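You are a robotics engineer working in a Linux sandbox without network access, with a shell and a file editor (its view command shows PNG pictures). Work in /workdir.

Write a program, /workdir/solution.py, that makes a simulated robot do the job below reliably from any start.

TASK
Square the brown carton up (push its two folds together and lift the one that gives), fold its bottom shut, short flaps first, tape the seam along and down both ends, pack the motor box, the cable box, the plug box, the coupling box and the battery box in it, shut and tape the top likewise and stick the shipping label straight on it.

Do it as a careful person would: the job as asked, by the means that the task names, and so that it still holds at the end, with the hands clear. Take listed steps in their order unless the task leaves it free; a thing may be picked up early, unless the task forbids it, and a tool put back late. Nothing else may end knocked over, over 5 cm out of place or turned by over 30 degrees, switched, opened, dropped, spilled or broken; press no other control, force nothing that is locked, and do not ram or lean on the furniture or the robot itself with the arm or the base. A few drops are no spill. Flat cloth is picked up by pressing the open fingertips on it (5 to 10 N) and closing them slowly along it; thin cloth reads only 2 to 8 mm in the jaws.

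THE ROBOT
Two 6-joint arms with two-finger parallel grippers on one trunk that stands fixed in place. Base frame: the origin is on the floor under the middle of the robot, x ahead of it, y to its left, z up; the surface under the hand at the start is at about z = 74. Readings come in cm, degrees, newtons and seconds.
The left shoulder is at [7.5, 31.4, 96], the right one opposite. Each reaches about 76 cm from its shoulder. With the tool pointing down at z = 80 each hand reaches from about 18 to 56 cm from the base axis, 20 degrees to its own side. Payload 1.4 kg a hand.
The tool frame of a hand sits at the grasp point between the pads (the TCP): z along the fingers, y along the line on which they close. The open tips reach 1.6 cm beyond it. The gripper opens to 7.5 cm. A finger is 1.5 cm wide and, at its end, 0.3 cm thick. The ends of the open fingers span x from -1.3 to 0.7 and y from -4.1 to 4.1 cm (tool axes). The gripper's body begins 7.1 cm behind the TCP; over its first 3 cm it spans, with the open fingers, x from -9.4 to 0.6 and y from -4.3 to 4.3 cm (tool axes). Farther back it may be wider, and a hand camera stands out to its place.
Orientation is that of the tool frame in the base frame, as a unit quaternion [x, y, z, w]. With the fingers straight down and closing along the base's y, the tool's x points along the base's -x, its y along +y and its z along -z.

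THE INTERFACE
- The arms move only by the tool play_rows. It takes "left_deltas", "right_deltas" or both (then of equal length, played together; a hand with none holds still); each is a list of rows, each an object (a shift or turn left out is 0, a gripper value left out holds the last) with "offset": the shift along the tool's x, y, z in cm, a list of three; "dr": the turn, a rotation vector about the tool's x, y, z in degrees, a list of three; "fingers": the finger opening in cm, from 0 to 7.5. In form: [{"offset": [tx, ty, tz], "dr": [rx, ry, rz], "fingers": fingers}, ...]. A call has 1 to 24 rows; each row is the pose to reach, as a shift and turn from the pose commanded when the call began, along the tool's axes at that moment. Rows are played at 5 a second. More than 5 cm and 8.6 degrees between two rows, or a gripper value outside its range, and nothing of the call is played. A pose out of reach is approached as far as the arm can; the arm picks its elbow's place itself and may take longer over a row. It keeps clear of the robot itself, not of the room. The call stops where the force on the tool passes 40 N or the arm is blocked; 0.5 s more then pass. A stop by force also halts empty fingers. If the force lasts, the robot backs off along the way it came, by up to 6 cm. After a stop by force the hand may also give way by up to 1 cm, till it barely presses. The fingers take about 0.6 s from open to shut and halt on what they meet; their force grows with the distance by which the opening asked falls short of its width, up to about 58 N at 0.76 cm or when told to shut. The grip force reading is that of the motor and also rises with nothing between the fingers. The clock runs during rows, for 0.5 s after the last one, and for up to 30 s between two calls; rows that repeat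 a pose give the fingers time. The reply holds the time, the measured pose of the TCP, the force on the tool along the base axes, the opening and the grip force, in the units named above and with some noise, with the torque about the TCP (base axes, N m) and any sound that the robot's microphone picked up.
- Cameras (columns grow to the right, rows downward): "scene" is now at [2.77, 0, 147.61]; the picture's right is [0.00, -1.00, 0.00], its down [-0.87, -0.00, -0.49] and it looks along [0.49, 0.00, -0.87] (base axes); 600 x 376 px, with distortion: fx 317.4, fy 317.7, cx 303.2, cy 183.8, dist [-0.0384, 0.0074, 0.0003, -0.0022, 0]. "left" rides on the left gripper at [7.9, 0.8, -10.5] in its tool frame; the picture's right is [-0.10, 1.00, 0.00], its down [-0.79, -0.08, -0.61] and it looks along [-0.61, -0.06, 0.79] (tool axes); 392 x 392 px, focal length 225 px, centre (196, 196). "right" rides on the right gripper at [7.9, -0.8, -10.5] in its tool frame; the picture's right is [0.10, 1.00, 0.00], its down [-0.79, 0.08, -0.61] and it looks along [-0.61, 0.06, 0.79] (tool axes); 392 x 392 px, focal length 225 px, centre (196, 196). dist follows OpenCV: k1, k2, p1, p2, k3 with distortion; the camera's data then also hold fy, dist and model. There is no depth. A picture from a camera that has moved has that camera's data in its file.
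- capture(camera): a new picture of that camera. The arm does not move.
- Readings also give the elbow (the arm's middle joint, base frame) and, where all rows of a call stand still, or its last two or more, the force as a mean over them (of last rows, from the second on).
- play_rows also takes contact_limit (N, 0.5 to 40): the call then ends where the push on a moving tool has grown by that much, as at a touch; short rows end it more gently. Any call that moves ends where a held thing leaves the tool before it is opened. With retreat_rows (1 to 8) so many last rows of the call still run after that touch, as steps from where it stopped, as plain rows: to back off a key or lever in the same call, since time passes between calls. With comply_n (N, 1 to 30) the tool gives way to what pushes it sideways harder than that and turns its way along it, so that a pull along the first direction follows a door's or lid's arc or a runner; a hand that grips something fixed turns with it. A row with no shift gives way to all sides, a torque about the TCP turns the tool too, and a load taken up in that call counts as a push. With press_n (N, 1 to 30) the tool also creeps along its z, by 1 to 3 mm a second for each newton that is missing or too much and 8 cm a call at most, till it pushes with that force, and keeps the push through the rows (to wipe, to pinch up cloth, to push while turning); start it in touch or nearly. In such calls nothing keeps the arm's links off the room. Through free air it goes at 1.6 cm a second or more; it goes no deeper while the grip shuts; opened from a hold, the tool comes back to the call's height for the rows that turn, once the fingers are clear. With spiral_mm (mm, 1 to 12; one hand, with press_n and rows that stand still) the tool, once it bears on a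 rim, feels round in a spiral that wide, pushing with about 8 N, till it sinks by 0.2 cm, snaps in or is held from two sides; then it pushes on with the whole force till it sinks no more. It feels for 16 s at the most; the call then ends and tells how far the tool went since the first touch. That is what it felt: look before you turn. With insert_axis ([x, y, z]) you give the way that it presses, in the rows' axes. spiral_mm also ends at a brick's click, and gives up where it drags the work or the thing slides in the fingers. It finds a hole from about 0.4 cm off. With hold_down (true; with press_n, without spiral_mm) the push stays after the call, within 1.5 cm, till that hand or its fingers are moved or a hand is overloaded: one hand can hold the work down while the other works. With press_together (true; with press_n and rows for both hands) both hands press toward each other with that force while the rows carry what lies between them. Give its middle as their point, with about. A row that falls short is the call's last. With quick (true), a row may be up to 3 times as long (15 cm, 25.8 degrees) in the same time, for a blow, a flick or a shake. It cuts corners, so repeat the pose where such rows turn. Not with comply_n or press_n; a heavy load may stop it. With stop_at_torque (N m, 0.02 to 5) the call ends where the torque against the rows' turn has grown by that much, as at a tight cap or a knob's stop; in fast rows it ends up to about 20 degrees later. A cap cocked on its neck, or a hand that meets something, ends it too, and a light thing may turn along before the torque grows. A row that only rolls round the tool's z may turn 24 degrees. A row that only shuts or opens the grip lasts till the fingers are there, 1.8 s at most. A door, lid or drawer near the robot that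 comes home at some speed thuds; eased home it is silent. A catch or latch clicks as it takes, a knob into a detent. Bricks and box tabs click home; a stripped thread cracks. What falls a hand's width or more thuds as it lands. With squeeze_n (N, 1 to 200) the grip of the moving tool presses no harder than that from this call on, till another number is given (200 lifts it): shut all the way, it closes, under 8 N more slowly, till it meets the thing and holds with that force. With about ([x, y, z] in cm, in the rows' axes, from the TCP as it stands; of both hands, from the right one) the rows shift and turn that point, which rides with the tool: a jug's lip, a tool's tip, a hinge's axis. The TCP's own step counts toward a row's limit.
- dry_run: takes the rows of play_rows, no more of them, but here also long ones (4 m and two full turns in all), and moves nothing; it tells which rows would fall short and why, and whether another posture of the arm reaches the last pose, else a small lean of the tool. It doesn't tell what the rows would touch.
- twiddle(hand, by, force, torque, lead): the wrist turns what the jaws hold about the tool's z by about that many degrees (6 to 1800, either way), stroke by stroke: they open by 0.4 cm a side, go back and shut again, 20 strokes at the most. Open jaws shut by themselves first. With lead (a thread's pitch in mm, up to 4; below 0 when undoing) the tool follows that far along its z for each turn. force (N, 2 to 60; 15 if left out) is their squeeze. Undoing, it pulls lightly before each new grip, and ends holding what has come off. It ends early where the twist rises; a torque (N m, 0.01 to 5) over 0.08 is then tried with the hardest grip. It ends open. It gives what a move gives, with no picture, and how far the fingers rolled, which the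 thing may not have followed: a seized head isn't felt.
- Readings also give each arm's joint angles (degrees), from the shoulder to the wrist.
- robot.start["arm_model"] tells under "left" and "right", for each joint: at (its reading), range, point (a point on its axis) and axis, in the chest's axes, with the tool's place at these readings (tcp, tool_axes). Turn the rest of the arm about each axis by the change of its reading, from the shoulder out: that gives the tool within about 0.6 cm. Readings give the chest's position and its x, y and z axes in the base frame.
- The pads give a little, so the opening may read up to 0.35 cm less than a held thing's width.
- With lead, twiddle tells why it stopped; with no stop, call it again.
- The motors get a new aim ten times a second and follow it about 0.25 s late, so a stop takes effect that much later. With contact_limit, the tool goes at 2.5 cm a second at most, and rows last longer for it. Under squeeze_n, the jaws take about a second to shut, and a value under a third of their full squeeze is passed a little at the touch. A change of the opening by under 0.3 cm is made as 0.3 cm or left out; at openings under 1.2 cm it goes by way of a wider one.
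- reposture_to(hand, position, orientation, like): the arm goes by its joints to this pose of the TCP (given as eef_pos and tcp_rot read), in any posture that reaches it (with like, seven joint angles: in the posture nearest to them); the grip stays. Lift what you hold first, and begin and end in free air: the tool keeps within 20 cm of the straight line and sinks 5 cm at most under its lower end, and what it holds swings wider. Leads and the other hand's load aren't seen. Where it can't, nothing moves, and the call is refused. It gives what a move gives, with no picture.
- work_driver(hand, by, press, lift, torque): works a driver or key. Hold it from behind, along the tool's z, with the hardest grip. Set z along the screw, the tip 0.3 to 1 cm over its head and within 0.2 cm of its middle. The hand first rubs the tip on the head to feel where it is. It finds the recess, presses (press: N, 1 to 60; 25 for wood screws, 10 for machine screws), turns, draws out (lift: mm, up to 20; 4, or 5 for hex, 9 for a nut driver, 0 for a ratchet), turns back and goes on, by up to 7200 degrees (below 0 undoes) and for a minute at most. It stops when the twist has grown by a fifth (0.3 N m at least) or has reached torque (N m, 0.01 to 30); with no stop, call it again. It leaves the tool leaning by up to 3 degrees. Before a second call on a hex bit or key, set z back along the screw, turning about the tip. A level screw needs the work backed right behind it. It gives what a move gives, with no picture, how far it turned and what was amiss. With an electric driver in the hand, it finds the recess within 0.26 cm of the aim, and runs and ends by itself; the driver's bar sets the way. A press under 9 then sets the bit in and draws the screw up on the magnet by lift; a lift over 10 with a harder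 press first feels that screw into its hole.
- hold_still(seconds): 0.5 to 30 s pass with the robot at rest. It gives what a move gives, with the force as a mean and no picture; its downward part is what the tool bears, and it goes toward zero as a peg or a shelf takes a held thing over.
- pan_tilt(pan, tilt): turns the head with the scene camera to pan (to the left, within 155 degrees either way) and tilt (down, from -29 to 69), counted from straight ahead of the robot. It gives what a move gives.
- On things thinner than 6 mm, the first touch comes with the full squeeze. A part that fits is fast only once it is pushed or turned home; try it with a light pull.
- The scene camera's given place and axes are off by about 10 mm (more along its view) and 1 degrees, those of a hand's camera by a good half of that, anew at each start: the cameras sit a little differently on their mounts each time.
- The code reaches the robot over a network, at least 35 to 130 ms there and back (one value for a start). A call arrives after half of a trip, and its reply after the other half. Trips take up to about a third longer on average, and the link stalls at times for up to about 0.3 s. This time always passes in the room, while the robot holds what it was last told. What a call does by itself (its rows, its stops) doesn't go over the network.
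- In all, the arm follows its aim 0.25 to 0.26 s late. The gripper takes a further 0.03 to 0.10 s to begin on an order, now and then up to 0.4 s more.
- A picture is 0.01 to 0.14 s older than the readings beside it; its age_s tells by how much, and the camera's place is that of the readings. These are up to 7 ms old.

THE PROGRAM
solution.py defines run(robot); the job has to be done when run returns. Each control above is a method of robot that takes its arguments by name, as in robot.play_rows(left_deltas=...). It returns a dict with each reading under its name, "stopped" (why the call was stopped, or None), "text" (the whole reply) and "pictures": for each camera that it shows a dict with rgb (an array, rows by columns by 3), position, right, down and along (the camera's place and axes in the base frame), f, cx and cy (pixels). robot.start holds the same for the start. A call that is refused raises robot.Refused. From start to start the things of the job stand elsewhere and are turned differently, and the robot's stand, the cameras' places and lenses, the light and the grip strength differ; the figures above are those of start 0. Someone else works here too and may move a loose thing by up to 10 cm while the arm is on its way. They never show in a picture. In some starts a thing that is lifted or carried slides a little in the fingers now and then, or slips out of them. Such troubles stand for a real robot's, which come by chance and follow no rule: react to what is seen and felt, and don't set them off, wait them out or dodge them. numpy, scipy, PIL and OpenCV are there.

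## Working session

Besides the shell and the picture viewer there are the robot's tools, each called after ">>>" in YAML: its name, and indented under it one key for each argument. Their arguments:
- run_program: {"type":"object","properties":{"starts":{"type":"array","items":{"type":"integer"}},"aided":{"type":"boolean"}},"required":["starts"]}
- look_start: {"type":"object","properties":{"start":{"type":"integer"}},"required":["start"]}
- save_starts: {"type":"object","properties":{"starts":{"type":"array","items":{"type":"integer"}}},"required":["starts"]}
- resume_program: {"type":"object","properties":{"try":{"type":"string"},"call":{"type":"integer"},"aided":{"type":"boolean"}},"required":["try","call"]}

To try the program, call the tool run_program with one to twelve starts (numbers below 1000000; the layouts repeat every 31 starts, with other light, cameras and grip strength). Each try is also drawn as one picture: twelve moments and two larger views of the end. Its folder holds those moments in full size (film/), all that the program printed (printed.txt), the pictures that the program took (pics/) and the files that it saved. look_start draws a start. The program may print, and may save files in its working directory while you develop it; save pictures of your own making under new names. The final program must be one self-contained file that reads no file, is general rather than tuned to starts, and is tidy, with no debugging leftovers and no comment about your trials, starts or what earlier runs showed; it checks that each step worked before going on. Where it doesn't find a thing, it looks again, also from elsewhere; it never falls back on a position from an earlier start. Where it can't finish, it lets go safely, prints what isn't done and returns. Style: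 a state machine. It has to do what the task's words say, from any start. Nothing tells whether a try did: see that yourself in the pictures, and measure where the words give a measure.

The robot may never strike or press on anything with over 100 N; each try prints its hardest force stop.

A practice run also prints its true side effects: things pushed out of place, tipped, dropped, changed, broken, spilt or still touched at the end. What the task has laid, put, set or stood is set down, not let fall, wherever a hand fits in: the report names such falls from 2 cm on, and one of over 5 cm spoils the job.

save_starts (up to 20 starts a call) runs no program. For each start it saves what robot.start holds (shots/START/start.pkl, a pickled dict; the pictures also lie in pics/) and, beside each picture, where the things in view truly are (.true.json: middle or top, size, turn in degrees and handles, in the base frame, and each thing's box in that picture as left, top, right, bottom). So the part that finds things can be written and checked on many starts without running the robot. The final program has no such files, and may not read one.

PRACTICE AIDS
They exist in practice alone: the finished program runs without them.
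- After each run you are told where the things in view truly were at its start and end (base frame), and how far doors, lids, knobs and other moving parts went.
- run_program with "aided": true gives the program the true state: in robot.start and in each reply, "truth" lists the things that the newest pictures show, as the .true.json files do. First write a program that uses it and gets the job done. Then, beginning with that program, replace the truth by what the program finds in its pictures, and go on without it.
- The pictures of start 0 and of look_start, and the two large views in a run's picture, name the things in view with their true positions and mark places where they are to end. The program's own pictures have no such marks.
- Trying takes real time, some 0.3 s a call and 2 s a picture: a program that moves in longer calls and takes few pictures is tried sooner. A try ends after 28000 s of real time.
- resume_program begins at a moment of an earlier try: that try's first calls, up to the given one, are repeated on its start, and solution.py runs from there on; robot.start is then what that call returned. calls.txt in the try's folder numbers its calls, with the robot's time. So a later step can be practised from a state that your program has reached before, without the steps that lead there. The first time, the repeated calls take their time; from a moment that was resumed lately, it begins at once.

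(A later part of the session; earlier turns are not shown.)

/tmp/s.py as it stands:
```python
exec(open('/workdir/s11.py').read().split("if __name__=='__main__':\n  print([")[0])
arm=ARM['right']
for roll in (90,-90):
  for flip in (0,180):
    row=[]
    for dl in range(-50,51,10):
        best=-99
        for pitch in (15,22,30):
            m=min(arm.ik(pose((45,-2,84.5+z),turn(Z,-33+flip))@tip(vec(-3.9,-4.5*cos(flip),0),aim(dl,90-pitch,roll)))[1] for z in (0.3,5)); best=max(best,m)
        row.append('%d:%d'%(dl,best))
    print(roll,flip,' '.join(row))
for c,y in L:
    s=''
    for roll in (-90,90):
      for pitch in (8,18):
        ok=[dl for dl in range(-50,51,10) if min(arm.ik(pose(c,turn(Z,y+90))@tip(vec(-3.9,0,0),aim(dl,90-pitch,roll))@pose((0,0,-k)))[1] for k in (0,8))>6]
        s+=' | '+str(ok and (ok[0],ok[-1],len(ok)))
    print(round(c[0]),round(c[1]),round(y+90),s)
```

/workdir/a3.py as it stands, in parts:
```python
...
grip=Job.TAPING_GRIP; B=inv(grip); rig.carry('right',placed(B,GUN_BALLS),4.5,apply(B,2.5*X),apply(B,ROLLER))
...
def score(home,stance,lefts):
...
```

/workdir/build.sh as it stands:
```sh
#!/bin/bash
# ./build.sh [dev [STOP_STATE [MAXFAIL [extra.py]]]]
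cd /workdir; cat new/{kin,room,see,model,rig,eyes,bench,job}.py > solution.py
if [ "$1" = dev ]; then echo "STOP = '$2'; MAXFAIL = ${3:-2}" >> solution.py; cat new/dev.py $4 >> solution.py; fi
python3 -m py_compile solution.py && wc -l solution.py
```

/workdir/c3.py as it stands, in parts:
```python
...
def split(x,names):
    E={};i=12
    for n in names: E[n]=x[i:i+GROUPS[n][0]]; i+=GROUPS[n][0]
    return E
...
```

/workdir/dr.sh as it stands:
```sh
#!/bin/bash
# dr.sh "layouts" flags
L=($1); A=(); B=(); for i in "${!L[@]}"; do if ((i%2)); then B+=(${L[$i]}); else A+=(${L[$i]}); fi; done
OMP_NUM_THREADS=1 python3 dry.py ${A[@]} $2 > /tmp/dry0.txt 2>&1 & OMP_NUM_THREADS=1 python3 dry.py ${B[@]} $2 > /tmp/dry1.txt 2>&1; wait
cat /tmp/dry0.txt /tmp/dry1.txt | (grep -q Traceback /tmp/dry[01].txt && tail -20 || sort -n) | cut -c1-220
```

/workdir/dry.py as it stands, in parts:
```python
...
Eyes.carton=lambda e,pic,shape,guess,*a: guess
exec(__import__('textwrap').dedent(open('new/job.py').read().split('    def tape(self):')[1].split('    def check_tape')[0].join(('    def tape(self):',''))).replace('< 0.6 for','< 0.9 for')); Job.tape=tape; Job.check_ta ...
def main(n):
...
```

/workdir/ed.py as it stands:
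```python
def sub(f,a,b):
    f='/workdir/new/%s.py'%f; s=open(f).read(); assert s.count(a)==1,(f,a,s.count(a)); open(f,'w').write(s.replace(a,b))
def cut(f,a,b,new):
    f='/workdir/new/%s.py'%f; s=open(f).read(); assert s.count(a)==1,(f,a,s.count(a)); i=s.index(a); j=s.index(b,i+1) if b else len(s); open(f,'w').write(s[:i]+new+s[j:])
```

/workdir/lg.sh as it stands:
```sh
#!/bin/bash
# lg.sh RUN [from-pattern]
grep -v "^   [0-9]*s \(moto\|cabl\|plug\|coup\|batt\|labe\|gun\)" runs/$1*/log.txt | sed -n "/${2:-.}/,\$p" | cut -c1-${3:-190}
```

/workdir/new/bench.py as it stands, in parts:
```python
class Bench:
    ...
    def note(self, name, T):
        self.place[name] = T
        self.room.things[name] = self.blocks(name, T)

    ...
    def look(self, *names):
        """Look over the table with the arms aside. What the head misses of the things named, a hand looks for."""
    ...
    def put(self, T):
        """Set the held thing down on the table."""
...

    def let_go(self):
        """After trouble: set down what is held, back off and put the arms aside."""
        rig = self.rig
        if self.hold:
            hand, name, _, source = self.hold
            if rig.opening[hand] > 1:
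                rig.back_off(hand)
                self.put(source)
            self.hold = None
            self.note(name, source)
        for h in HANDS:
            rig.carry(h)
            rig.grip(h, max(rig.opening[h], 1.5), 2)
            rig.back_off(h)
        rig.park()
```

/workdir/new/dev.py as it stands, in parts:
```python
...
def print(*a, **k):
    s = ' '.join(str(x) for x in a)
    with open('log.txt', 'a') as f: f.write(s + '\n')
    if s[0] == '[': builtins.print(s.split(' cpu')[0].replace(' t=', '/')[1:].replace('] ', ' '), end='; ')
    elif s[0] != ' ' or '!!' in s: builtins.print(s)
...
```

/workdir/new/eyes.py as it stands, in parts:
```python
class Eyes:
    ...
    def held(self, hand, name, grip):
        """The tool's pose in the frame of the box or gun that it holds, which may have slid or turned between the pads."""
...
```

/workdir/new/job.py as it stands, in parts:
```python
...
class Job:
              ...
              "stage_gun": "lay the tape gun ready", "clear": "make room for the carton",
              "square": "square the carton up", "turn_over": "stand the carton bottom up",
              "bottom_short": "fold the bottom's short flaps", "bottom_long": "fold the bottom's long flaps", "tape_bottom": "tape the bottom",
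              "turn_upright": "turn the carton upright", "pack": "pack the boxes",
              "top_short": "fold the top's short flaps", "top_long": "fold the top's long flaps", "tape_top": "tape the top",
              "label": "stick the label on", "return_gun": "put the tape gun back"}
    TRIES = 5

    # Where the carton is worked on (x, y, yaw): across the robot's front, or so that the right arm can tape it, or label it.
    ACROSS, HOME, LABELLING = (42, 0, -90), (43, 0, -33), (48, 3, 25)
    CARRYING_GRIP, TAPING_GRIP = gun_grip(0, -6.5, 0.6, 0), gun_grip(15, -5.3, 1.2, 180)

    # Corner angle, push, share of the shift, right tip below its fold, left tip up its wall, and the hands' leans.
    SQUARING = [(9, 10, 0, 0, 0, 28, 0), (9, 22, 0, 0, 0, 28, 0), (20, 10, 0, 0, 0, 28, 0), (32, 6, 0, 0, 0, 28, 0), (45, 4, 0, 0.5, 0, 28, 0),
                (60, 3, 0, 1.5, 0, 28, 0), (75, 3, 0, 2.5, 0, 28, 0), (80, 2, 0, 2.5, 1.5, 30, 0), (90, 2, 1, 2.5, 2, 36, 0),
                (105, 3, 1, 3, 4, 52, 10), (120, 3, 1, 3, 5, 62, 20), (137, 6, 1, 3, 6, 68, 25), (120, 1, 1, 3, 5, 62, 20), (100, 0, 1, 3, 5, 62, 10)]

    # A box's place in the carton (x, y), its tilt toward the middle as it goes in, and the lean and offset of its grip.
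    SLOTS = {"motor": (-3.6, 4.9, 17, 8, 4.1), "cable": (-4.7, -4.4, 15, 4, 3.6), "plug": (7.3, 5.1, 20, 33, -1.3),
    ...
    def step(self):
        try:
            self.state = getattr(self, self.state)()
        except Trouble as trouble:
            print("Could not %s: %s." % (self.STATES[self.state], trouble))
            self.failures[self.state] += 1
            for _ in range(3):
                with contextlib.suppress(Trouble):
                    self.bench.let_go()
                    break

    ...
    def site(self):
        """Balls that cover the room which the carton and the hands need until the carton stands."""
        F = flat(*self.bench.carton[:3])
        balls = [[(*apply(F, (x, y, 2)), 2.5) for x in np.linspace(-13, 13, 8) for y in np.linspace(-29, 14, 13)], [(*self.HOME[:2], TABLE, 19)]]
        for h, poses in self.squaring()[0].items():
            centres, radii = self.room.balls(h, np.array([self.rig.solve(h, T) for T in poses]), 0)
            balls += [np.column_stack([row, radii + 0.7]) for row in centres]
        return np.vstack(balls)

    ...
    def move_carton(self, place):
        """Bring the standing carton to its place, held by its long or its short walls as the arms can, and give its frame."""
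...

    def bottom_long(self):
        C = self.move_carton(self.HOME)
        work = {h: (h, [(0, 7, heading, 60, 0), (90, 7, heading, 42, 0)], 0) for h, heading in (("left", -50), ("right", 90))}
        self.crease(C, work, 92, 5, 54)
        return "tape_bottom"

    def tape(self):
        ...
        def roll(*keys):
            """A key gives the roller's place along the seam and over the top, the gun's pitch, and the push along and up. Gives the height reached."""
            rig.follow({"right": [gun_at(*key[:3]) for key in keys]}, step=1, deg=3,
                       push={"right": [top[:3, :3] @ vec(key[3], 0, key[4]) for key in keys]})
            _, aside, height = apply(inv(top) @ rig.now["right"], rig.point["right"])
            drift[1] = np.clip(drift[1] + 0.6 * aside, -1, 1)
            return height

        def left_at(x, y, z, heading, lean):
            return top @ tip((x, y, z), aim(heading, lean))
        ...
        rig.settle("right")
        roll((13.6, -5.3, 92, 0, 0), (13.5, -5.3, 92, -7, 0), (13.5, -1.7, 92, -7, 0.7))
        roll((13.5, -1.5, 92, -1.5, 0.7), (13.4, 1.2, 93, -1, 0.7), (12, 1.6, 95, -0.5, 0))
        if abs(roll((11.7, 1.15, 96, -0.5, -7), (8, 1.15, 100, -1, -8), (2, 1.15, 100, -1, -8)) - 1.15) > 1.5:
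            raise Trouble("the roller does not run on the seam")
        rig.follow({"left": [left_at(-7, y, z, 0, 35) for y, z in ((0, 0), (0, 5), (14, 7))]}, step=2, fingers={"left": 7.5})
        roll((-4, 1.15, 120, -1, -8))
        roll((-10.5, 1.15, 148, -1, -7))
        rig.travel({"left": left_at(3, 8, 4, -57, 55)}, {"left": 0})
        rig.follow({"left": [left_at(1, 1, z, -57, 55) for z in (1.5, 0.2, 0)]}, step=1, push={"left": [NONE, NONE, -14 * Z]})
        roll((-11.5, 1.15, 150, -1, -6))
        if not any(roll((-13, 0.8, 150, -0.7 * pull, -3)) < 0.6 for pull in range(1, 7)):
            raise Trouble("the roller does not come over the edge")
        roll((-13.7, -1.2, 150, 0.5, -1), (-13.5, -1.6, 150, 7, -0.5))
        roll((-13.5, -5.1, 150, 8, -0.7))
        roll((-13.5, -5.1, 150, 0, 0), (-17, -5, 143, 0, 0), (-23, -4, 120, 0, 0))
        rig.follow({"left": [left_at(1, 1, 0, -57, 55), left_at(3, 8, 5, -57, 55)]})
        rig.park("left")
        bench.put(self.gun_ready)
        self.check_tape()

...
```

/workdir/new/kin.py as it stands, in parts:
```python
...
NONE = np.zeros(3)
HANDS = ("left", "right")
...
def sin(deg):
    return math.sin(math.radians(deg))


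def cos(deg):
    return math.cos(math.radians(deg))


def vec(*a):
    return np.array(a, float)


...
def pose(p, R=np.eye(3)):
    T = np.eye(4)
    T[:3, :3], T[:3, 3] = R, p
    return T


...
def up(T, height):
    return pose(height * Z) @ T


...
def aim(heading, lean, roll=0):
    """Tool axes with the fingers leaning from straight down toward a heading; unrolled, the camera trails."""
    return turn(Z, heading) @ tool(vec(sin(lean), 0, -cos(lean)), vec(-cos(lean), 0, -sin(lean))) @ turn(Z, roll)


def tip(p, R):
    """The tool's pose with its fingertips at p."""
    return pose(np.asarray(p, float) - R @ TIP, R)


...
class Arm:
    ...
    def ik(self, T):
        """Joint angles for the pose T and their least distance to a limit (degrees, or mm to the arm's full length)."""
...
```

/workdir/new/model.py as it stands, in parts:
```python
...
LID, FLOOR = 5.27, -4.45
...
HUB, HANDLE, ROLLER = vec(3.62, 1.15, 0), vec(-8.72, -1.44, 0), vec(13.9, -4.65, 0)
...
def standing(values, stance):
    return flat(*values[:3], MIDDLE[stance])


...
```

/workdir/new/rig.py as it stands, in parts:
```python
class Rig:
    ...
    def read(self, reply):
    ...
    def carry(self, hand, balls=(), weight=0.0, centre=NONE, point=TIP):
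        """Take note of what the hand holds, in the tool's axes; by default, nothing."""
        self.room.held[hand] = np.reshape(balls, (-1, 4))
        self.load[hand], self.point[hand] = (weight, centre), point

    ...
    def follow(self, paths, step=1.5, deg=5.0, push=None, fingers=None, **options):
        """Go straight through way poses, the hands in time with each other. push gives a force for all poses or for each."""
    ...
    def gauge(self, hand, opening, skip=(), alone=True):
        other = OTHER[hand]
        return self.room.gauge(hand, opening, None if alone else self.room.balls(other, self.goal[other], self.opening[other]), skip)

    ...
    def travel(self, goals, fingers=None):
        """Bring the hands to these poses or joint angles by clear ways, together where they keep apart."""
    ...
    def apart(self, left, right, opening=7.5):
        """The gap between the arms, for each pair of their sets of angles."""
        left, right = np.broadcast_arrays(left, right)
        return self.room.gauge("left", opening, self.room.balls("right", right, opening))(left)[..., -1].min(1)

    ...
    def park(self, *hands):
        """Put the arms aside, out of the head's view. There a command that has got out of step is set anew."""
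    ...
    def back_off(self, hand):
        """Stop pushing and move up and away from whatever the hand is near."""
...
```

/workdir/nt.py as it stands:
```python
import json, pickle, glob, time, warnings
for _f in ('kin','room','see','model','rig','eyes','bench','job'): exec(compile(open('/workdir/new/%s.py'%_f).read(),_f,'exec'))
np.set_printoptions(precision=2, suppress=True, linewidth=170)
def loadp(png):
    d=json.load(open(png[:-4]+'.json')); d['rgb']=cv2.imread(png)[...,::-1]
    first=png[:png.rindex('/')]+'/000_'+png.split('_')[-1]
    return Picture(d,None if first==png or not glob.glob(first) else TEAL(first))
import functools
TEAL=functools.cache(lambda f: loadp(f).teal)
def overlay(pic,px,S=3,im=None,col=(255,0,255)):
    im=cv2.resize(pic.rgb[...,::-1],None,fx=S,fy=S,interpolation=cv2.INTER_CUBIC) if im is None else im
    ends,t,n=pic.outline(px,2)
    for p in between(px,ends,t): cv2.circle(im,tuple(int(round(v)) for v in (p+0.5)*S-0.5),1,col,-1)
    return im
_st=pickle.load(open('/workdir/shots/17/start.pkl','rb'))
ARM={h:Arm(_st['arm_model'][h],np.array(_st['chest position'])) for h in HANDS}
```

```bash
cd /workdir; cat new/room.py; nproc; free -g | head -2
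```

```text
def block(T, size):
    """A box in space, as the pose of its middle and half its size."""
    return T, np.asarray(size, float) / 2


def distances(points, blocks):
    """The distance from each point to each block, below 0 inside."""
    T = np.array([T for T, _ in blocks])
    axes, middles = T[:, :3, :3].transpose(2, 1, 0), np.einsum("bi,bij->jb", T[:, :3, 3], T[:, :3, :3])
    p = np.reshape(points, (-1, 3))
    x, y, z = (np.abs(p @ axes[i] - middles[i]) - np.array([half[i] for _, half in blocks]) for i in range(3))
    outside = np.sqrt(np.maximum(x, 0) ** 2 + np.maximum(y, 0) ** 2 + np.maximum(z, 0) ** 2)
    return (outside + np.minimum(np.maximum(np.maximum(x, y), z), 0)).reshape(*np.shape(points)[:-1], -1)


def leeway(balls, blocks):
    """The least gap between balls (x, y, z, radius) and blocks."""
    return (distances(balls[:, :3], blocks) - balls[:, 3:]).min()


def placed(T, balls, swell=0.0):
    return np.column_stack([apply(T, balls[:, :3]), balls[:, 3] + swell])


def hand_balls(opening):
    """Balls (x, y, z, radius; tool axes) that cover the fingers, the gripper's body and the camera."""
    w = opening / 2
    fingers = [(-0.3, w + 0.1, 1.1, 0.55), (-0.6, w + 0.3, -0.2, 0.9), (-1.5, w + 0.4, -2.2, 1.4), (-3.0, w + 0.2, -4.9, 2.2),
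               (-1.7, 2.0, -9.1, 2.7), (-7.1, 2.0, -9.1, 2.7)]
    return np.array([(x, s * y, z, r) for x, y, z, r in fingers for s in (1, -1)]
                    + [(-4.4, 0, -12.5, 3.3), (-4.4, 0, -16.6, 3.8), (3.2, 0, -12.3, 1.8), (8.1, 0, -11.2, 2.7)])


class Room:
    """What the arms must keep clear of, as blocks, and ways around it."""
    LINKS = [(0, 0.45, 4.5), (0, 0.7, 4.5), (0, 0.95, 5.5), (1, 0.2, 6.0), (1, 0.45, 5.0), (1, 0.7, 4.5), (1, 1.0, 4.5), (2, 0.5, 3.5),
             (3, 0.5, 3.3), (3, 1.0, 3.7)]
    WEIGHT = vec(1, 1, 0.8, 0.45, 0.4, 0.25)
    MARGIN = 4.0

    def __init__(self, arms):
        self.arm = arms
        self.things = {"table": [block(pose((60, 0, TABLE - 10)), (200, 240, 20))],
                       "trunk": [block(pose((4, 0, 82)), (26, 86, 14)), block(pose((-5, 0, 120)), (10, 10, 70))]}
        self.held = {h: np.zeros((0, 4)) for h in HANDS}
        self.random = np.random.default_rng(0)

    def balls(self, hand, Q, opening):
        points, tcp, R = self.arm[hand].frames(np.atleast_2d(Q))
        own = np.vstack([hand_balls(opening), self.held[hand]])
        links = np.stack([points[:, i] * (1 - t) + points[:, i + 1] * t for i, t, _ in self.LINKS], 1)
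        return (np.concatenate([tcp[:, None] + np.einsum("nij,sj->nsi", R, own[:, :3]), links], 1),
                np.concatenate([own[:, 3], [r for _, _, r in self.LINKS]]))

    def blocks(self, skip=()):
        return [b for name, parts in self.things.items() if name not in skip for b in parts]

    def gauge(self, hand, opening, other=None, skip=()):
        """A function that gives, for many sets of angles, the gap from each ball to each thing and to the arm's own upper part.

        other holds the balls of the other arm."""
        blocks, links = self.blocks(skip), len(self.LINKS)

        def gaps(Q):
            centres, radii = self.balls(hand, Q, opening)
            upper = np.concatenate([centres[:, -links:2 - links], np.tile(self.arm[hand].base, (len(centres), 1, 1))], 1)
            own = np.linalg.norm(centres[:, :, None] - upper[:, None], axis=-1).min(-1, keepdims=True) - 7.5
            own[:, -links:] = 99
            d = np.concatenate([distances(centres, blocks), own], -1)
            if other is not None:
                apart = np.linalg.norm(centres[:, :, None] - other[0][:, None], axis=-1) - other[1]
                d = np.concatenate([d, apart.min(-1, keepdims=True)], -1)
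            return d - radii[:, None]
        return gaps

    def line(self, a, b, step=2.0):
        return np.linspace(a, b, 2 + int(np.abs((b - a) * self.WEIGHT).sum() / step))

    def way(self, hand, begin, end, gaps):
        """Corners of a clear way between two sets of angles; only near its ends may it be as close as they are."""
        arm = self.arm[hand]
        ends = np.array([begin, end])
        near = gaps(ends)
        for margin in (self.MARGIN, 2.5, 1.2):
            def clear(a, b):
                Q = self.line(a, b)
                far = np.abs((Q[:, None] - ends) * self.WEIGHT).sum(-1)[..., None, None]
                return (gaps(Q) >= np.minimum((near - 0.4 + 0.05 * far).min(1), margin)).all()
            path = [begin, end] if clear(begin, end) else self.search(arm, begin, end, clear)
            if path:
                return self.shorten(path, clear)
        raise Trouble("no clear way for the %s arm" % hand)

    def search(self, arm, begin, end, clear):
        """Grow a tree of clear steps from either end till they meet."""
        trees = [[[begin]], [[end]]]
        low, high = np.maximum(arm.lo + 6, (-90, -50, 20, -90, 20, -120)), np.minimum(arm.hi - 6, (90, 70, 160, 90, 160, 120))

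        def nearest(tree, q):
            return tree[int(np.argmin(np.abs((np.array([p[-1] for p in tree]) - q) * self.WEIGHT).sum(1)))]
        for i in range(1500):
            own, other = trees[i % 2], trees[1 - i % 2]
            if i % 4 < 2:
                aim = self.random.uniform(low, high)
            else:
                aim = np.clip(own[self.random.integers(len(own))][-1] + self.random.normal(0, 8, 6) / self.WEIGHT, arm.lo + 3, arm.hi - 3)
            branch = nearest(own, aim)
            q = branch[-1] + (aim - branch[-1]) * min(1, 35 / np.abs((aim - branch[-1]) * self.WEIGHT).sum())
            if clear(branch[-1], q):
                own.append(branch + [q])
                rest = nearest(other, q)
                if clear(q, rest[-1]):
                    path = own[-1] + rest[::-1]
                    return path[::-1] if i % 2 else path
        return None

    def shorten(self, path, clear):
        for _ in range(60 if len(path) > 2 else 0):
            s, t = np.sort(self.random.uniform(-0.3, len(path) - 0.7, 2).clip(0, len(path) - 1 - 1e-9))
            a, b = (path[int(u)] + (path[int(u) + 1] - path[int(u)]) * (u % 1) for u in (s, t))
            if int(s) != int(t) and clear(a, b):
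                path = path[:int(s) + 1] + [a, b] + path[int(t) + 1:]
        return path
2
               total        used        free      shared  buff/cache   available
Mem:               3           0           3           0           0           3
```

```bash
cd /workdir; python3 - <<'E'
from ed import *
sub('job','(42, 0, -90), (43, 0, -33), (48, 3, 25)','(42, 0, -90), (43.5, -3, -31), (48, 3, 25)')
sub('job','''        rig.travel({"left": left_at(3, 8, 4, -57, 55)}, {"left": 0})
        rig.follow({"left": [left_at(1, 1, z, -57, 55) for z in (1.5, 0.2, 0)]}, step=1, push={"left": [NONE, NONE, -14 * Z]})
''','''        rig.travel({"left": left_at(3, 9, 4, -65, 62)}, {"left": 0})
        rig.follow({"left": [left_at(1, 3, z, -65, 62) for z in (1.5, 0.2, 0)]}, step=1, push={"left": [NONE, NONE, -14 * Z]})
''')
sub('job','''        roll((-13.5, -5.1, 150, 0, 0), (-17, -5, 143, 0, 0), (-23, -4, 120, 0, 0))
        rig.follow({"left": [left_at(1, 1, 0, -57, 55), left_at(3, 8, 5, -57, 55)]})
        rig.park("left")
''','''        roll((-13.5, -5.1, 150, 0, 0), (-17, -5, 146, 0, 0), (-23, -4, 128, 0, 0))
        rig.follow({"left": [left_at(1, 3, 0, -65, 62), left_at(3, 9, 5, -65, 62)]})
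        rig.park("left")
''')
cut('bench','    def let_go(self):',None,'''    def let_go(self):
        """After trouble: take the empty hands away, then set down what is held."""
        rig = self.rig
        empty = [h for h in HANDS if not self.hold or h != self.hold[0]]
        for h in empty:
            rig.carry(h)
            rig.grip(h, max(rig.opening[h], 1.5), 2)
            rig.back_off(h)
        if not self.hold:
            return rig.park()
        hand, name, _, source = self.hold
        rig.back_off(hand)
        with contextlib.suppress(Trouble):
            rig.park(*empty)
        if rig.opening[hand] > 1:
            self.put(source)
        self.hold = None
        self.note(name, source)
        self.let_go()
''')
sub('job','''        try:
            self.state = getattr(self, self.state)()
''','''        try:
            if self.bench.hold:
                self.bench.let_go()
            self.state = getattr(self, self.state)()
''')
E
cat > a4.py <<'E'
exec(open('a3.py').read().split('lefts=[')[0])
for stance in ('bottom up','upright'):
  top=up(standing((43.5,-3,-31),stance),LID)
  for key in [(-13.5,-5.1,150),(-17,-5,146),(-20,-4.5,137),(-23,-4,128),(-23,-4,120),(-20,-5,146),(-23,-4,140)]:
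    x,z,p=key
    R=np.column_stack([vec(-cos(p),0,-sin(p)),vec(sin(p),0,-cos(p)),-Y]); q,mm=rig.arm['right'].ik(top@pose(vec(x,0,z)-R@ROLLER,R)@grip)
    ql,m=rig.arm['left'].ik(top@tip((1,3,0),aim(-65,62)))
    print(stance,key,'m%.0f'%mm,rig.gauge('right',2)(q[None])[0].min(0).round(1),'apart',rig.apart(ql[None],q[None],0).round(1), rig.apart(rig.PARKED[None],q[None],0).round(1))
E
./build.sh; python3 a4.py; ./dr.sh "0 3 7 12" -v
```

```text
1851 solution.py
bottom up (-13.5, -5.1, 150) m42 [11.1  5.8  1.4 18.2] apart [5.1] [10.9]
bottom up (-17, -5, 146) m42 [11.2  5.9 -0.2 19.2] apart [4.3] [9.]
bottom up (-20, -4.5, 137) m43 [11.7  5.6 -0.1 19.8] apart [4.8] [9.1]
bottom up (-23, -4, 128) m46 [12.2  3.7  0.2 20.3] apart [4.7] [9.5]
bottom up (-23, -4, 120) m53 [12.2  3.8  2.5 20. ] apart [4.4] [12.]
bottom up (-20, -5, 146) m38 [11.2  4.5 -2.3 19.4] apart [4.1] [7.1]
bottom up (-23, -4, 140) m38 [12.2  3.5 -3.  20. ] apart [4.1] [6.5]
upright (-13.5, -5.1, 150) m23 [ 2.8 -2.5  1.4 16.9] apart [7.8] [14.2]
upright (-17, -5, 146) m31 [ 2.9 -1.7 -0.2 17.9] apart [6.5] [11.9]
upright (-20, -4.5, 137) m42 [ 3.4  0.2 -0.1 18.5] apart [4.8] [10.3]
upright (-23, -4, 128) m45 [ 3.9  0.2  0.2 18.9] apart [4.4] [9.7]
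upright (-23, -4, 120) m43 [ 3.9  1.5  2.5 18.2] apart [5.5] [12.1]
upright (-20, -5, 146) m34 [ 2.9 -1.7 -2.3 18.7] apart [6.5] [10.4]
upright (-23, -4, 140) m38 [ 3.9 -1.9 -3.  19.4] apart [5.3] [8.2]
0 797s cpu 25 calibrate(m15 c5.0 a39.1) survey(m99 c99.0 a99.0) stage_gun(m27 c1.6 a52.1) clear(m20 c2.5 a47.0) square(m20 c1.2 a18.9) turn_over(m24 c2.4 a24.1) bottom_short(m29 c5.3 a4.1) bottom_long(m21 c2.2 a0.5) tape
3 859s cpu 37 calibrate(m5 c4.9 a34.8) survey(m99 c99.0 a99.0) stage_gun(m28 c5.1 a52.1) clear(m9 c3.1 a39.4) square(m15 c1.8 a18.9) turn_over(m24 c2.7 a23.6) bottom_short(m29 c5.3 a4.1) bottom_long(m21 c2.2 a0.5) tape_b
7 807s cpu 26 calibrate(m7 c4.4 a14.7) survey(m99 c99.0 a99.0) stage_gun(m28 c5.1 a52.1) clear(m11 c1.1 a45.1) square(m9 c5.1 a18.9) turn_over(m22 c3.4 a24.0) bottom_short(m29 c5.3 a4.1) bottom_long(m21 c2.2 a0.5) tape_b
12 819s cpu 23 calibrate(m12 c4.5 a25.4) survey(m99 c99.0 a99.0) stage_gun(m27 c5.1 a52.1) clear(m10 c1.6 a41.1) square(m1 c2.3 a18.9) turn_over(m24 c2.1 a23.4) bottom_short(m29 c5.3 a4.1) bottom_long(m21 c2.2 a0.5) tape
```

```bash
cd /workdir; python3 - <<'E'
exec(open('a3.py').read().split('lefts=[')[0])
lefts=[(1,3,-65,62)]
for home in [(43,0,-33),(43.5,-3,-31),(44,-3,-30),(43,-4,-33),(45,-3,-33),(45,-4,-35),(46,-4,-33),(44,-4,-38)]:
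    print(home,' | '.join(score(home,s,lefts) for s in ('bottom up','upright')))
E
cat /tmp/dry0.txt | cut -c200-700; sed -n 1,200p new/kin.py | grep -n "def \|^[A-Z]"
```

```text
(43, 0, -33) m39 room[ 3.7 -0.1 18.3] far0.1 near1.0 (1, 3, -65, 62) | m29 room[-2.5 -0.2 18.6] far0.1 near1.2 (1, 3, -65, 62)
(43.5, -3, -31) m38 room[ 3.8  0.1 16.6] far0.0 near3.4 (1, 3, -65, 62) | m23 room[-2.5  0.1 16.6] far0.0 near4.4 (1, 3, -65, 62)
(44, -3, -30) m37 room[ 4.1  0.4 16.7] far0.0 near3.5 (1, 3, -65, 62) | m21 room[-2.3  0.4 16.4] far-0.0 near4.7 (1, 3, -65, 62)
(43, -4, -33) m38 room[ 3.7 -0.1 16.2] far0.1 near3.2 (1, 3, -65, 62) | m24 room[-2.5 -0.1 16.5] far0.0 near4.1 (1, 3, -65, 62)
(45, -3, -33) m39 room[ 5.7  1.5 17.5] far0.1 near2.3 (1, 3, -65, 62) | m24 room[-2.1  1.5 17.3] far0.1 near2.8 (1, 3, -65, 62)
(45, -4, -35) m40 room[ 5.9  1.8 17.3] far0.1 near1.8 (1, 3, -65, 62) | m25 room[-2.1  1.7 17.3] far0.1 near2.2 (1, 3, -65, 62)
(46, -4, -33) m38 room[ 6.1  2.3 17.4] far0.1 near2.1 (1, 3, -65, 62) | m23 room[-1.8  2.3 17. ] far0.1 near3.1 (1, 3, -65, 62)
(44, -4, -38) m37 room[ 5.8  1.4 17.4] far0.2 near0.5 (1, 3, -65, 62) | m28 room[-2.1  1.4 17.9] far0.2 near0.7 (1, 3, -65, 62)
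g(m21 c2.2 a0.5) tape_bottom(m20 c-0.2 a2.3) turn_upright(m23 c2.2 a17.3) pack(m2 c2.4 a32.2) top_short(m11 c-2.2 a1.5) top_long(m22 c4.6 a2.2) tape_top(m20 c-2.5 a2.3) label(m11 c2.3 a3.2) return_gun(m26 c1.6 a52.1) | mot cab bat plu  / mot cab plu cou bat  
m21 c2.2 a0.5) tape_bottom(m20 c-0.2 a2.3) turn_upright(m23 c2.2 a17.3) pack(m2 c3.3 a32.2) top_short(m11 c-2.2 a1.5) top_long(m23 c4.3 a2.2) tape_top(m20 c-2.5 a2.3) label(m21 c2.0 a3.2) return_gun(m28 c5.1 a52.1) | bat hook-plu(14) hook-cou(6) cou  / mot cab plu plu cou bat  
3:Lengths are in cm, angles in degrees and forces in N; poses are 4 x 4 matrices in the base frame.
4:Job is the state machine. It moves the arms through Rig and finds things through Eyes."""
14:X, Y, Z = np.eye(3)
15:NONE = np.zeros(3)
16:HANDS = ("left", "right")
17:OTHER = {"left": "right", "right": "left"}
18:SIDE = {"left": 1, "right": -1}
19:TABLE = 74.0
20:TIP = np.array([-0.3, 0, 1.6])
27:def first(entry):
31:def sin(deg):
35:def cos(deg):
39:def vec(*a):
43:def unit(v):
48:def turn(axis, deg):
53:def rotvec(R):
58:def pose(p, R=np.eye(3)):
64:def flat(x, y, yaw, z=TABLE):
68:def nudge(x):
73:def up(T, height):
77:def back(T, way):
82:def bearing(v):
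86:def wrap(deg, period=360):
90:def inv(T):
94:def apply(T, p):
98:def tool(along, cam):
105:def aim(heading, lean, roll=0):
110:def tip(p, R):
115:def blend(A, B, t):
120:def gap(A, B):
131:    def __init__(self, model, chest):
145:    def joints(self, q):
154:    def fk(self, q):
159:    def frames(self, Q):
171:    def torques(self, q, point, force):
179:    def ik(self, T):
```

```bash
cd /workdir; python3 - <<'E'
from ed import *
cut('job','    # Where the carton is worked on','    CARRYING_GRIP','''    # Where the carton is worked on (x, y, yaw).
    ACROSS, TAPING, PACKING, LABELLING = (42, 0, -90), (43.5, -3, -31), (43, 0, -33), (48, 3, 25)
''')
s=open('new/job.py').read()
s=s.replace('''    def bottom_long(self):
        C = self.move_carton(self.HOME)''','''    def bottom_long(self):
        C = self.move_carton(self.TAPING)''').replace('''        self.move_carton(self.HOME)
        bench.look("gun")''','''        self.move_carton(self.TAPING)
        bench.look("gun")''').replace('self.HOME','self.PACKING')
open('new/job.py','w').write(s)
E
grep -n "PACKING\|TAPING\b" new/job.py | cut -c1-150; ./build.sh dev none 3 "exp/t1.py"; cat exp/t1.py
```

```text
48:    ACROSS, TAPING, PACKING, LABELLING = (42, 0, -90), (43.5, -3, -31), (43, 0, -33), (48, 3, 25)
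106:        balls = [[(*apply(F, (x, y, 2)), 2.5) for x in np.linspace(-13, 13, 8) for y in np.linspace(-29, 14, 13)], [(*self.PACKING[:2], TABLE, 19)
431:        C = self.move_carton(self.TAPING)
439:        self.move_carton(self.TAPING)
504:        D = standing(self.PACKING, "upright")
506:        bench.note_carton((*self.PACKING, 90, *OPEN), "upright")
530:        C = self.move_carton(self.PACKING)
537:            if not self.rearrange([name], BOXES.keys() - self.packed, np.array([(*self.PACKING[:2], TABLE, 21)])):
561:        C = self.move_carton(self.PACKING)
2003 solution.py
def patch(job):
    e=job.eyes
    if not hasattr(e,'teal'): e.teal={n:Picture(job.rig.robot.capture(camera=n)['pictures'][n]).teal for n in ('scene','left','right')}
    globals()['JOB']=job
_follow=Rig.follow
def follow(g,paths,**k):
    b=JOB.bench
    if k.get('deg')!=3: return _follow(g,paths,**k)
    for T,F in zip(paths['right'],k['push']['right']) if SPLIT else [(None,None)]:
        pass
        _follow(g,{'right':[T]},step=1,deg=3,push={'right':[F]}) if SPLIT else _follow(g,paths,**k)
        JOB.eyes.capture('scene'); t=g.robot.truth.get('red tape gun'); S=inv(up(b.frame(),LID)); G=g.now['right']@inv(b.hold[2]); s=''
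        if t:
            c=vec(*t['centre']); d=unit(t['handles'][0]-c); d0=G[:3,:3]@unit(vec(-9.3,-1.7,0)); w=np.cross(d0,d)
            P=S@pose(c,turn(w,math.degrees(math.asin(np.linalg.norm(w))))@G[:3,:3]); s='true %s %.0f'%(apply(P,(14.1,-5,0)),math.degrees(math.atan2(-P[2,0],-P[0,0])))
        t=g.robot.truth.get('brown carton inside')
        print('  ',g.robot.n,'aim',apply(S,apply(g.aimed('right'),g.point['right'])),S[:3,:3]@g.push['right'],'read',apply(S@G,ROLLER),s,'F',(S[:3,:3]@g.robot.last['right_force']).round(),g.robot.last.get("heard"),t and (t['top'],t['yaw']))
Rig.follow=follow
SPLIT=False
```

```bash
cd /workdir; ./build.sh dev none 3
```

```text
1984 solution.py
```

>>> run_program:
  starts: [31,34,38,39]
  aided: true

```text
start 31: the program ran to its end; ended at 510 s after 300 calls; force stops 0; side effects: none; picture: runs/095_start31/film.png
truly, at the start (base frame, cm): brown carton middle [35.4, 5.1, 74.2], turned -76.0 degrees; motor box middle [27.3, 29.6, 76.1], turned 139.0 degrees; brown carton inside top [31.1, 4.0, 82.8], turned -76.0 degrees; cable box middle [40.1, 25.1, 75.8], turned -92.0 degrees; plug box middle [61.6, 6.8, 75.6], turned 144.0 degrees; coupling box middle [52.8, 30.6, 76.0], turned -119.0 degrees; battery box middle [55.6, 18.6, 75.3], turned 78.0 degrees; brown carton back bottom flap middle [30.5, -13.7, 75.2], turned to 0.0 degrees (shut 90.0, open 0.0); brown carton back wall middle [39.6, -11.4, 75.2], turned to 178.0 degrees (shut 90.0, open 0.0); brown carton left wall middle [34.5, 8.5, 74.9], turned to 2.0 degrees (shut 90.0, open 0.0); brown carton left top flap middle [43.3, 10.7, 74.9], turned to 0.0 degrees (shut 90.0, open 0.0); brown carton front bottom flap middle [26.3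, 2.8, 74.2], turned to 0.0 degrees (shut 90.0, open 0.0); brown carton left bottom flap middle [25.8, 6.3, 74.9], turned to 0.0 degrees (shut 90.0, open 0.0); brown carton front top flap middle [44.5, 7.4, 74.2], turned to 0.0 degrees (shut 90.0, open 0.0); brown carton back top flap middle [48.7, -9.0, 75.2], turned to 0.0 degrees (shut 90.0, open 0.0); red tape gun middle [50.1, -42.4, 76.9], turned 32.0 degrees
truly, at the end (base frame, cm): brown carton middle [44.3, -3.2, 87.6], turned -28.0 degrees; motor box middle [32.1, 37.6, 76.1], turned -163.0 degrees; brown carton inside top [48.3, 4.5, 92.1], turned -28.0 degrees; cable box middle [48.9, 42.5, 75.8], turned 166.0 degrees; plug box middle [33.3, 48.9, 75.6], turned -177.0 degrees; coupling box middle [52.8, 30.6, 76.0], turned -119.0 degrees; battery box middle [41.3, 28.8, 75.3], turned 89.0 degrees; shipping label middle [74.9, -43.0, 81.5], turned -65.0 degrees; red tape gun middle [38.0, -45.4, 76.9], turned 35.0 degrees
truly, parts that move: brown carton back bottom flap turns from 90 (shut) to 0 (open) degrees: 0 at the start, 0 to 0.1 on the way, 0 at the end; brown carton back wall turns from 90 (shut) to 0 (open) degrees: 178 at the start, 45 to 178 on the way, 119.5 at the end; brown carton left wall turns from 90 (shut) to 0 (open) degrees: 2 at the start, 2 to 135 on the way, 60.5 at the end; brown carton left top flap turns from 90 (shut) to 0 (open) degrees: 0 at the start, 0 to 0 on the way, 0 at the end; brown carton front bottom flap turns from 90 (shut) to 0 (open) degrees: 0 at the start, 0 to 0.3 on the way, 0.2 at the end; brown carton left bottom flap turns from 90 (shut) to 0 (open) degrees: 0 at the start, 0 to 0.5 on the way, 0.5 at the end; brown carton front top flap turns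 from 90 (shut) to 0 (open) degrees: 0 at the start, -0.1 to 0.3 on the way, 0.2 at the end; brown carton back top flap turns from 90 (shut) to 0 (open) degrees: 0 at the start, 0 to 1.6 on the way, 1.4 at the end
1/2 calibrate; 58/107 survey; 62/111 stage_gun; 84/142 clear; 103/168 clear; 126/200 clear; 152/234 clear; 178/272 clear; 181/277 square; 197/313 turn_over; 212/341 bottom_short;    !! call 247 stopped: stopped in row 3 (left hand): the arm was blocked (forearm on something outside); the commanded pose is now the measured one
Could not fold the bottom's short flaps: a move was cut short (stopped in row 3 (left hand): the arm was blocked (forearm on something outside); the commanded pose is now the measured one).
254/427 bottom_short; Could not fold the bottom's short flaps: the carton is no longer where it was.
269/455 bottom_short; Could not fold the bottom's short flaps: the hands cannot get at the carton's sides.
300/510 bottom_short;

start 34: the program ran to its end; ended at 768 s after 414 calls; force stops 0; side effects: none; picture: runs/095_start34/film.png
truly, at the start (base frame, cm): brown carton middle [42.8, 0.9, 74.2], turned -64.0 degrees; motor box middle [40.8, 30.3, 76.1], turned -101.0 degrees; brown carton inside top [38.8, -1.0, 82.8], turned -64.0 degrees; cable box middle [62.9, 32.6, 75.8], turned -74.0 degrees; plug box middle [30.2, 24.2, 75.6], turned -97.0 degrees; coupling box middle [72.7, -1.3, 76.0], turned 117.0 degrees; battery box middle [64.2, 14.8, 75.3], turned -124.0 degrees; brown carton front bottom flap middle [34.3, -3.2, 74.2], turned to 0.0 degrees (shut 90.0, open 0.0); brown carton back bottom flap middle [41.8, -18.5, 75.2], turned to 0.0 degrees (shut 90.0, open 0.0); brown carton left bottom flap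 middle [33.2, 0.1, 74.9], turned to 0.0 degrees (shut 90.0, open 0.0); brown carton back wall middle [50.2, -14.4, 75.2], turned to 178.0 degrees (shut 90.0, open 0.0); brown carton left wall middle [41.2, 4.1, 74.9], turned to 2.0 degrees (shut 90.0, open 0.0); brown carton front top flap middle [51.2, 5.0, 74.2], turned to 0.0 degrees (shut 90.0, open 0.0); brown carton left top flap middle [49.3, 8.0, 74.9], turned to 0.0 degrees (shut 90.0, open 0.0); brown carton back top flap middle [58.7, -10.2, 75.2], turned to 0.0 degrees (shut 90.0, open 0.0); red tape gun middle [45.5, -42.9, 76.9], turned 5.0 degrees
truly, at the end (base frame, cm): brown carton middle [40.1, -10.9, 87.6], turned -31.0 degrees; motor box middle [35.5, 35.4, 76.1], turned -171.0 degrees; brown carton inside top [44.6, -3.5, 92.1], turned -31.0 degrees; cable box middle [58.6, 32.5, 75.8], turned -74.0 degrees; plug box middle [37.8, 47.1, 75.6], turned 28.0 degrees; coupling box middle [47.8, 28.5, 76.0], turned -93.0 degrees; battery box middle [51.8, 43.5, 75.3], turned -75.0 degrees; shipping label middle [73.6, -37.1, 81.5], turned -55.0 degrees; red tape gun middle [40.3, -46.0, 76.9], turned 34.0 degrees
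truly, parts that move: brown carton front bottom flap turns from 90 (shut) to 0 (open) degrees: 0 at the start, -5.7 to 90.4 on the way, 90.3 at the end; brown carton back bottom flap turns from 90 (shut) to 0 (open) degrees: 0 at the start, -8.2 to 90.3 on the way, 90.3 at the end; brown carton left bottom flap turns from 90 (shut) to 0 (open) degrees: 0 at the start, 0 to 163.7 on the way, 96.5 at the end; brown carton back wall turns from 90 (shut) to 0 (open) degrees: 178 at the start, 45 to 178 on the way, 92 at the end; brown carton left wall turns from 90 (shut) to 0 (open) degrees: 2 at the start, 2 to 135 on the way, 88 at the end; brown carton front top flap turns from 90 (shut) to 0 (open) degrees: 0 at the start, 0 to 4 on the way, 1.4 at the end; brown carton left top flap turns from 90 (shut) to 0 (open) degrees: 0 at the start, 0 to 0.3 on the way, 0.2 at the end; brown carton back top flap turns from 90 (shut) to 0 (open) degrees: 0 at the start, -1.4 to 2 on the way, -0.1 at the end
1/2 calibrate; 57/98 survey; 61/102 stage_gun; 82/131 clear; 106/168 clear; 123/194 clear; 148/230 clear; 159/247 clear; 171/271 clear; 182/293 clear; 206/334 clear; 209/340 square; 227/380 turn_over; 243/412 bottom_short; 252/436 bottom_long; 284/507 tape_bottom; Could not tape the bottom: there is no tape down the far end.
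344/629 tape_bottom; Could not tape the bottom: there is no tape down the far end.
414/768 tape_bottom;

start 38: the program ran to its end; ended at 265 s after 164 calls; force stops 0; side effects: none; picture: runs/095_start38/film.png
truly, at the start (base frame, cm): brown carton middle [49.9, 11.3, 74.2], turned -105.0 degrees; motor box middle [30.9, 48.3, 76.1], turned 88.0 degrees; brown carton inside top [45.6, 12.5, 82.8], turned -105.0 degrees; cable box middle [42.6, 48.2, 75.8], turned -124.0 degrees; plug box middle [70.8, 36.2, 75.6], turned 92.0 degrees; coupling box middle [72.4, 18.5, 76.0], turned 102.0 degrees; battery box middle [64.1, 27.1, 75.3], turned 130.0 degrees; shipping label middle [71.2, -26.2, 81.5], turned -102.0 degrees; brown carton back bottom flap middle [36.5, -2.7, 75.2], turned to 0.0 degrees (shut 90.0, open 0.0); brown carton back wall middle [45.6, -5.1, 75.2], turned to 178.0 degrees (shut 90.0, open 0.0); brown carton front bottom flap middle [40.8, 13.7, 74.2], turned to 0.0 degrees (shut 90.0, open 0.0); brown carton left bottom flap middle [42.1, 17.0, 74.9], turned to 0.0 degrees (shut 90.0, open 0.0); brown carton back top flap middle [54.6, -7.5, 75.2], turned to 0.0 degrees (shut 90.0, open 0.0); brown carton left wall middle [50.8, 14.7, 74.9], turned to 2.0 degrees (shut 90.0, open 0.0); brown carton front top flap middle [59.0, 9.0, 74.2], turned to 0.0 degrees (shut 90.0, open 0.0); brown carton left top flap middle [59.5, 12.5, 74.9], turned to 0.0 degrees (shut 90.0, open 0.0)
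truly, at the end (base frame, cm): motor box middle [30.9, 48.3, 76.1], turned 88.0 degrees; brown carton inside top [56.3, 27.2, 82.8], turned -119.0 degrees; cable box middle [42.6, 48.2, 75.8], turned -124.0 degrees; plug box middle [62.5, 42.1, 75.6], turned 97.0 degrees; coupling box middle [33.7, 63.8, 76.0], turned 142.0 degrees; battery box middle [56.9, 50.0, 75.3], turned 113.0 degrees; shipping label middle [71.2, -26.2, 81.5], turned -102.0 degrees; red tape gun middle [37.5, -39.4, 76.9], turned 45.0 degrees; brown carton left bottom flap middle [54.1, 32.5, 74.8], turned to 0.2 degrees (shut 90.0, open 0.0); brown carton front bottom flap middle [52.0, 29.6, 74.2], turned to 0.0 degrees (shut 90.0, open 0.0)
truly, parts that move: brown carton back bottom flap turns from 90 (shut) to 0 (open) degrees: 0 at the start, 0 to 0.3 on the way, 0.3 at the end; brown carton back wall turns from 90 (shut) to 0 (open) degrees: 178 at the start, 177.8 to 178 on the way, 178 at the end; brown carton front bottom flap turns from 90 (shut) to 0 (open) degrees: 0 at the start, 0 to 0 on the way, 0 at the end; brown carton left bottom flap turns from 90 (shut) to 0 (open) degrees: 0 at the start, 0 to 0.2 on the way, 0.2 at the end; brown carton back top flap turns from 90 (shut) to 0 (open) degrees: 0 at the start, 0 to 0.3 on the way, 0.3 at the end; brown carton left wall turns from 90 (shut) to 0 (open) degrees: 2 at the start, 2 to 2.2 on the way, 2 at the end; brown carton front top flap turns from 90 (shut) to 0 (open) degrees: 0 at the start, 0 to 0 on the way, -0 at the end; brown carton left top flap turns from 90 (shut) to 0 (open) degrees: 0 at the start, 0 to 0.2 on the way, 0.2 at the end
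1/1 calibrate; 57/100 survey; 61/104 stage_gun; 82/134 clear; 100/159 clear; 119/191 clear; 131/210 clear; 134/215 square; Could not square the carton up: its corners stand at 108 degrees.
152/254 square; Could not square the carton up: the right hand cannot reach [57.  4. 93.].
158/260 square; Could not square the carton up: the right hand cannot reach [57.  4. 93.].
164/265 square;

start 39: the program ran to its end; ended at 713 s after 399 calls; force stops 0; side effects: none; picture: runs/095_start39/film.png
truly, at the start (base frame, cm): motor box middle [29.1, 29.6, 76.1], turned 160.0 degrees; brown carton inside top [34.7, 7.8, 82.8], turned -106.0 degrees; cable box middle [67.8, 25.7, 75.8], turned -84.0 degrees; plug box middle [59.4, -5.2, 75.6], turned -7.0 degrees; coupling box middle [49.8, 42.5, 76.0], turned -170.0 degrees; battery box middle [57.9, 31.5, 75.3], turned 56.0 degrees; shipping label middle [69.3, -35.2, 81.5], turned -76.0 degrees; brown carton back bottom flap middle [25.4, -7.2, 75.2], turned to 0.0 degrees (shut 90.0, open 0.0); brown carton back wall middle [34.4, -9.8, 75.2], turned to 178.0 degrees (shut 90.0, open 0.0); brown carton left bottom flap middle [31.3, 12.4, 74.9], turned to 0.0 degrees (shut 90.0, open 0.0); brown carton front bottom flap middle [30.0, 9.1, 74.2], turned to 0.0 degrees (shut 90.0, open 0.0); brown carton left wall middle [40.0, 9.9, 74.9], turned to 2.0 degrees (shut 90.0, open 0.0); brown carton back top flap middle [43.4, -12.3, 75.2], turned to 0.0 degrees (shut 90.0, open 0.0); brown carton left top flap middle [48.6, 7.5, 74.9], turned to 0.0 degrees (shut 90.0, open 0.0); brown carton front top flap middle [48.0, 4.0, 74.2], turned to 0.0 degrees (shut 90.0, open 0.0); red tape gun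 middle [46.7, -37.0, 76.9], turned -13.0 degrees
truly, at the end (base frame, cm): brown carton middle [40.2, -11.2, 87.6], turned -31.0 degrees; motor box middle [32.4, 34.9, 76.1], turned -169.0 degrees; brown carton inside top [44.7, -3.8, 92.1], turned -31.0 degrees; cable box middle [32.4, 44.4, 75.8], turned 178.0 degrees; plug box middle [35.6, 55.5, 75.6], turned 41.0 degrees; coupling box middle [49.8, 42.5, 76.0], turned -170.0 degrees; battery box middle [47.9, 52.7, 75.3], turned -62.0 degrees; shipping label middle [69.3, -35.2, 81.5], turned -76.0 degrees; red tape gun middle [37.4, -42.8, 76.9], turned 35.0 degrees
truly, parts that move: brown carton back bottom flap turns from 90 (shut) to 0 (open) degrees: 0 at the start, -1.8 to 90.3 on the way, 90.3 at the end; brown carton back wall turns from 90 (shut) to 0 (open) degrees: 178 at the start, 45 to 178 on the way, 91.3 at the end; brown carton left bottom flap turns from 90 (shut) to 0 (open) degrees: 0 at the start, 0 to 159.6 on the way, 93.5 at the end; brown carton front bottom flap turns from 90 (shut) to 0 (open) degrees: 0 at the start, -1.6 to 90.4 on the way, 90.4 at the end; brown carton left wall turns from 90 (shut) to 0 (open) degrees: 2 at the start, 2 to 135 on the way, 88.7 at the end; brown carton back top flap turns from 90 (shut) to 0 (open) degrees: 0 at the start, -0.8 to 1.4 on the way, 0 at the end; brown carton left top flap turns from 90 (shut) to 0 (open) degrees: 0 at the start, 0 to 0 on the way, 0 at the end; brown carton front top flap turns from 90 (shut) to 0 (open) degrees: 0 at the start, -0.5 to 2.3 on the way, 1.4 at the end
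1/1 calibrate; 56/102 survey; 60/106 stage_gun; 80/134 clear; 102/162 clear; 125/196 clear; 148/234 clear; 160/253 clear; 183/287 clear; 186/292 square; 204/331 turn_over; 221/359 bottom_short; 230/382 bottom_long; 269/457 tape_bottom; Could not tape the bottom: there is no tape down the far end.
329/578 tape_bottom; Could not tape the bottom: there is no tape down the far end.
399/713 tape_bottom;
```

```bash
cd /workdir; ./lg.sh 095_start31 "square"; echo; ./lg.sh 095_start38 "square"
```

```text
[181 t=277] square cpu24
   182s carton [35  5 15  1]  q0.99
   196s carton [37 -1 14 84] e[-0.5  0.1  0.1] 0 tilt0 th83  q0.79
[197 t=313] turn_over cpu27
   198s carton [37 -1 14 84] e[-0.5  0.1  0.1] 0 tilt0 th83  q0.79
   211s carton [ 43  -1 -39 115   1   2   2   2]  q0.83
[212 t=341] bottom_short cpu29
   213s carton [ 43  -1 -39 116   1   1   2   2]  q0.83
   227s carton UNSEEN q0.34
   230H carton UNSEEN q0.45
   234H carton UNSEEN q0.08
   237H carton UNSEEN q0.00
   241H carton UNSEEN q0.00
   245H carton UNSEEN q0.00
   !! call 247 stopped: stopped in row 3 (left hand): the arm was blocked (forearm on something outside); the commanded pose is now the measured one
Could not fold the bottom's short flaps: a move was cut short (stopped in row 3 (left hand): the arm was blocked (forearm on something outside); the commanded pose is now the measured one).
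[254 t=427] bottom_short cpu38
   255s carton UNSEEN q0.40
   258H carton [ 48   0 -19 114   3  11   2   2] e[-0.7 -1.5 -0.1] -9 tilt0 th60  q0.68
   263s carton [ 48   1 -10 121   2   2   1   2] e[-0.7  0.1 -0.1] 0 tilt0 th60  q0.77
Could not fold the bottom's short flaps: the carton is no longer where it was.
[269 t=455] bottom_short cpu42
   270s carton [ 48   1 -10 121   2   2   1   2]  q0.77
   284s carton [ 46   0 -55 122   2   2   4   1] e[-0.3  0.1 -0.1] 1 tilt0 th58  q0.75
   295s carton [ 51   2 -27 120   1   2   2   2]  q0.75
Could not fold the bottom's short flaps: the hands cannot get at the carton's sides.
[300 t=510] bottom_short cpu48

[134 t=215] square cpu20
   135s carton [ 49  11 -15   1]  q0.98
   147s carton [ 51  12  61 108]  q0.56
Could not square the carton up: its corners stand at 108 degrees.
[152 t=254] square cpu22
   153s carton [ 51  12  61 108]  q0.57
Could not square the carton up: the right hand cannot reach [57.  4. 93.].
[158 t=260] square cpu23
   159s carton [ 51  12  61 108]  q0.57
Could not square the carton up: the right hand cannot reach [57.  4. 93.].
[164 t=265] square cpu24
```

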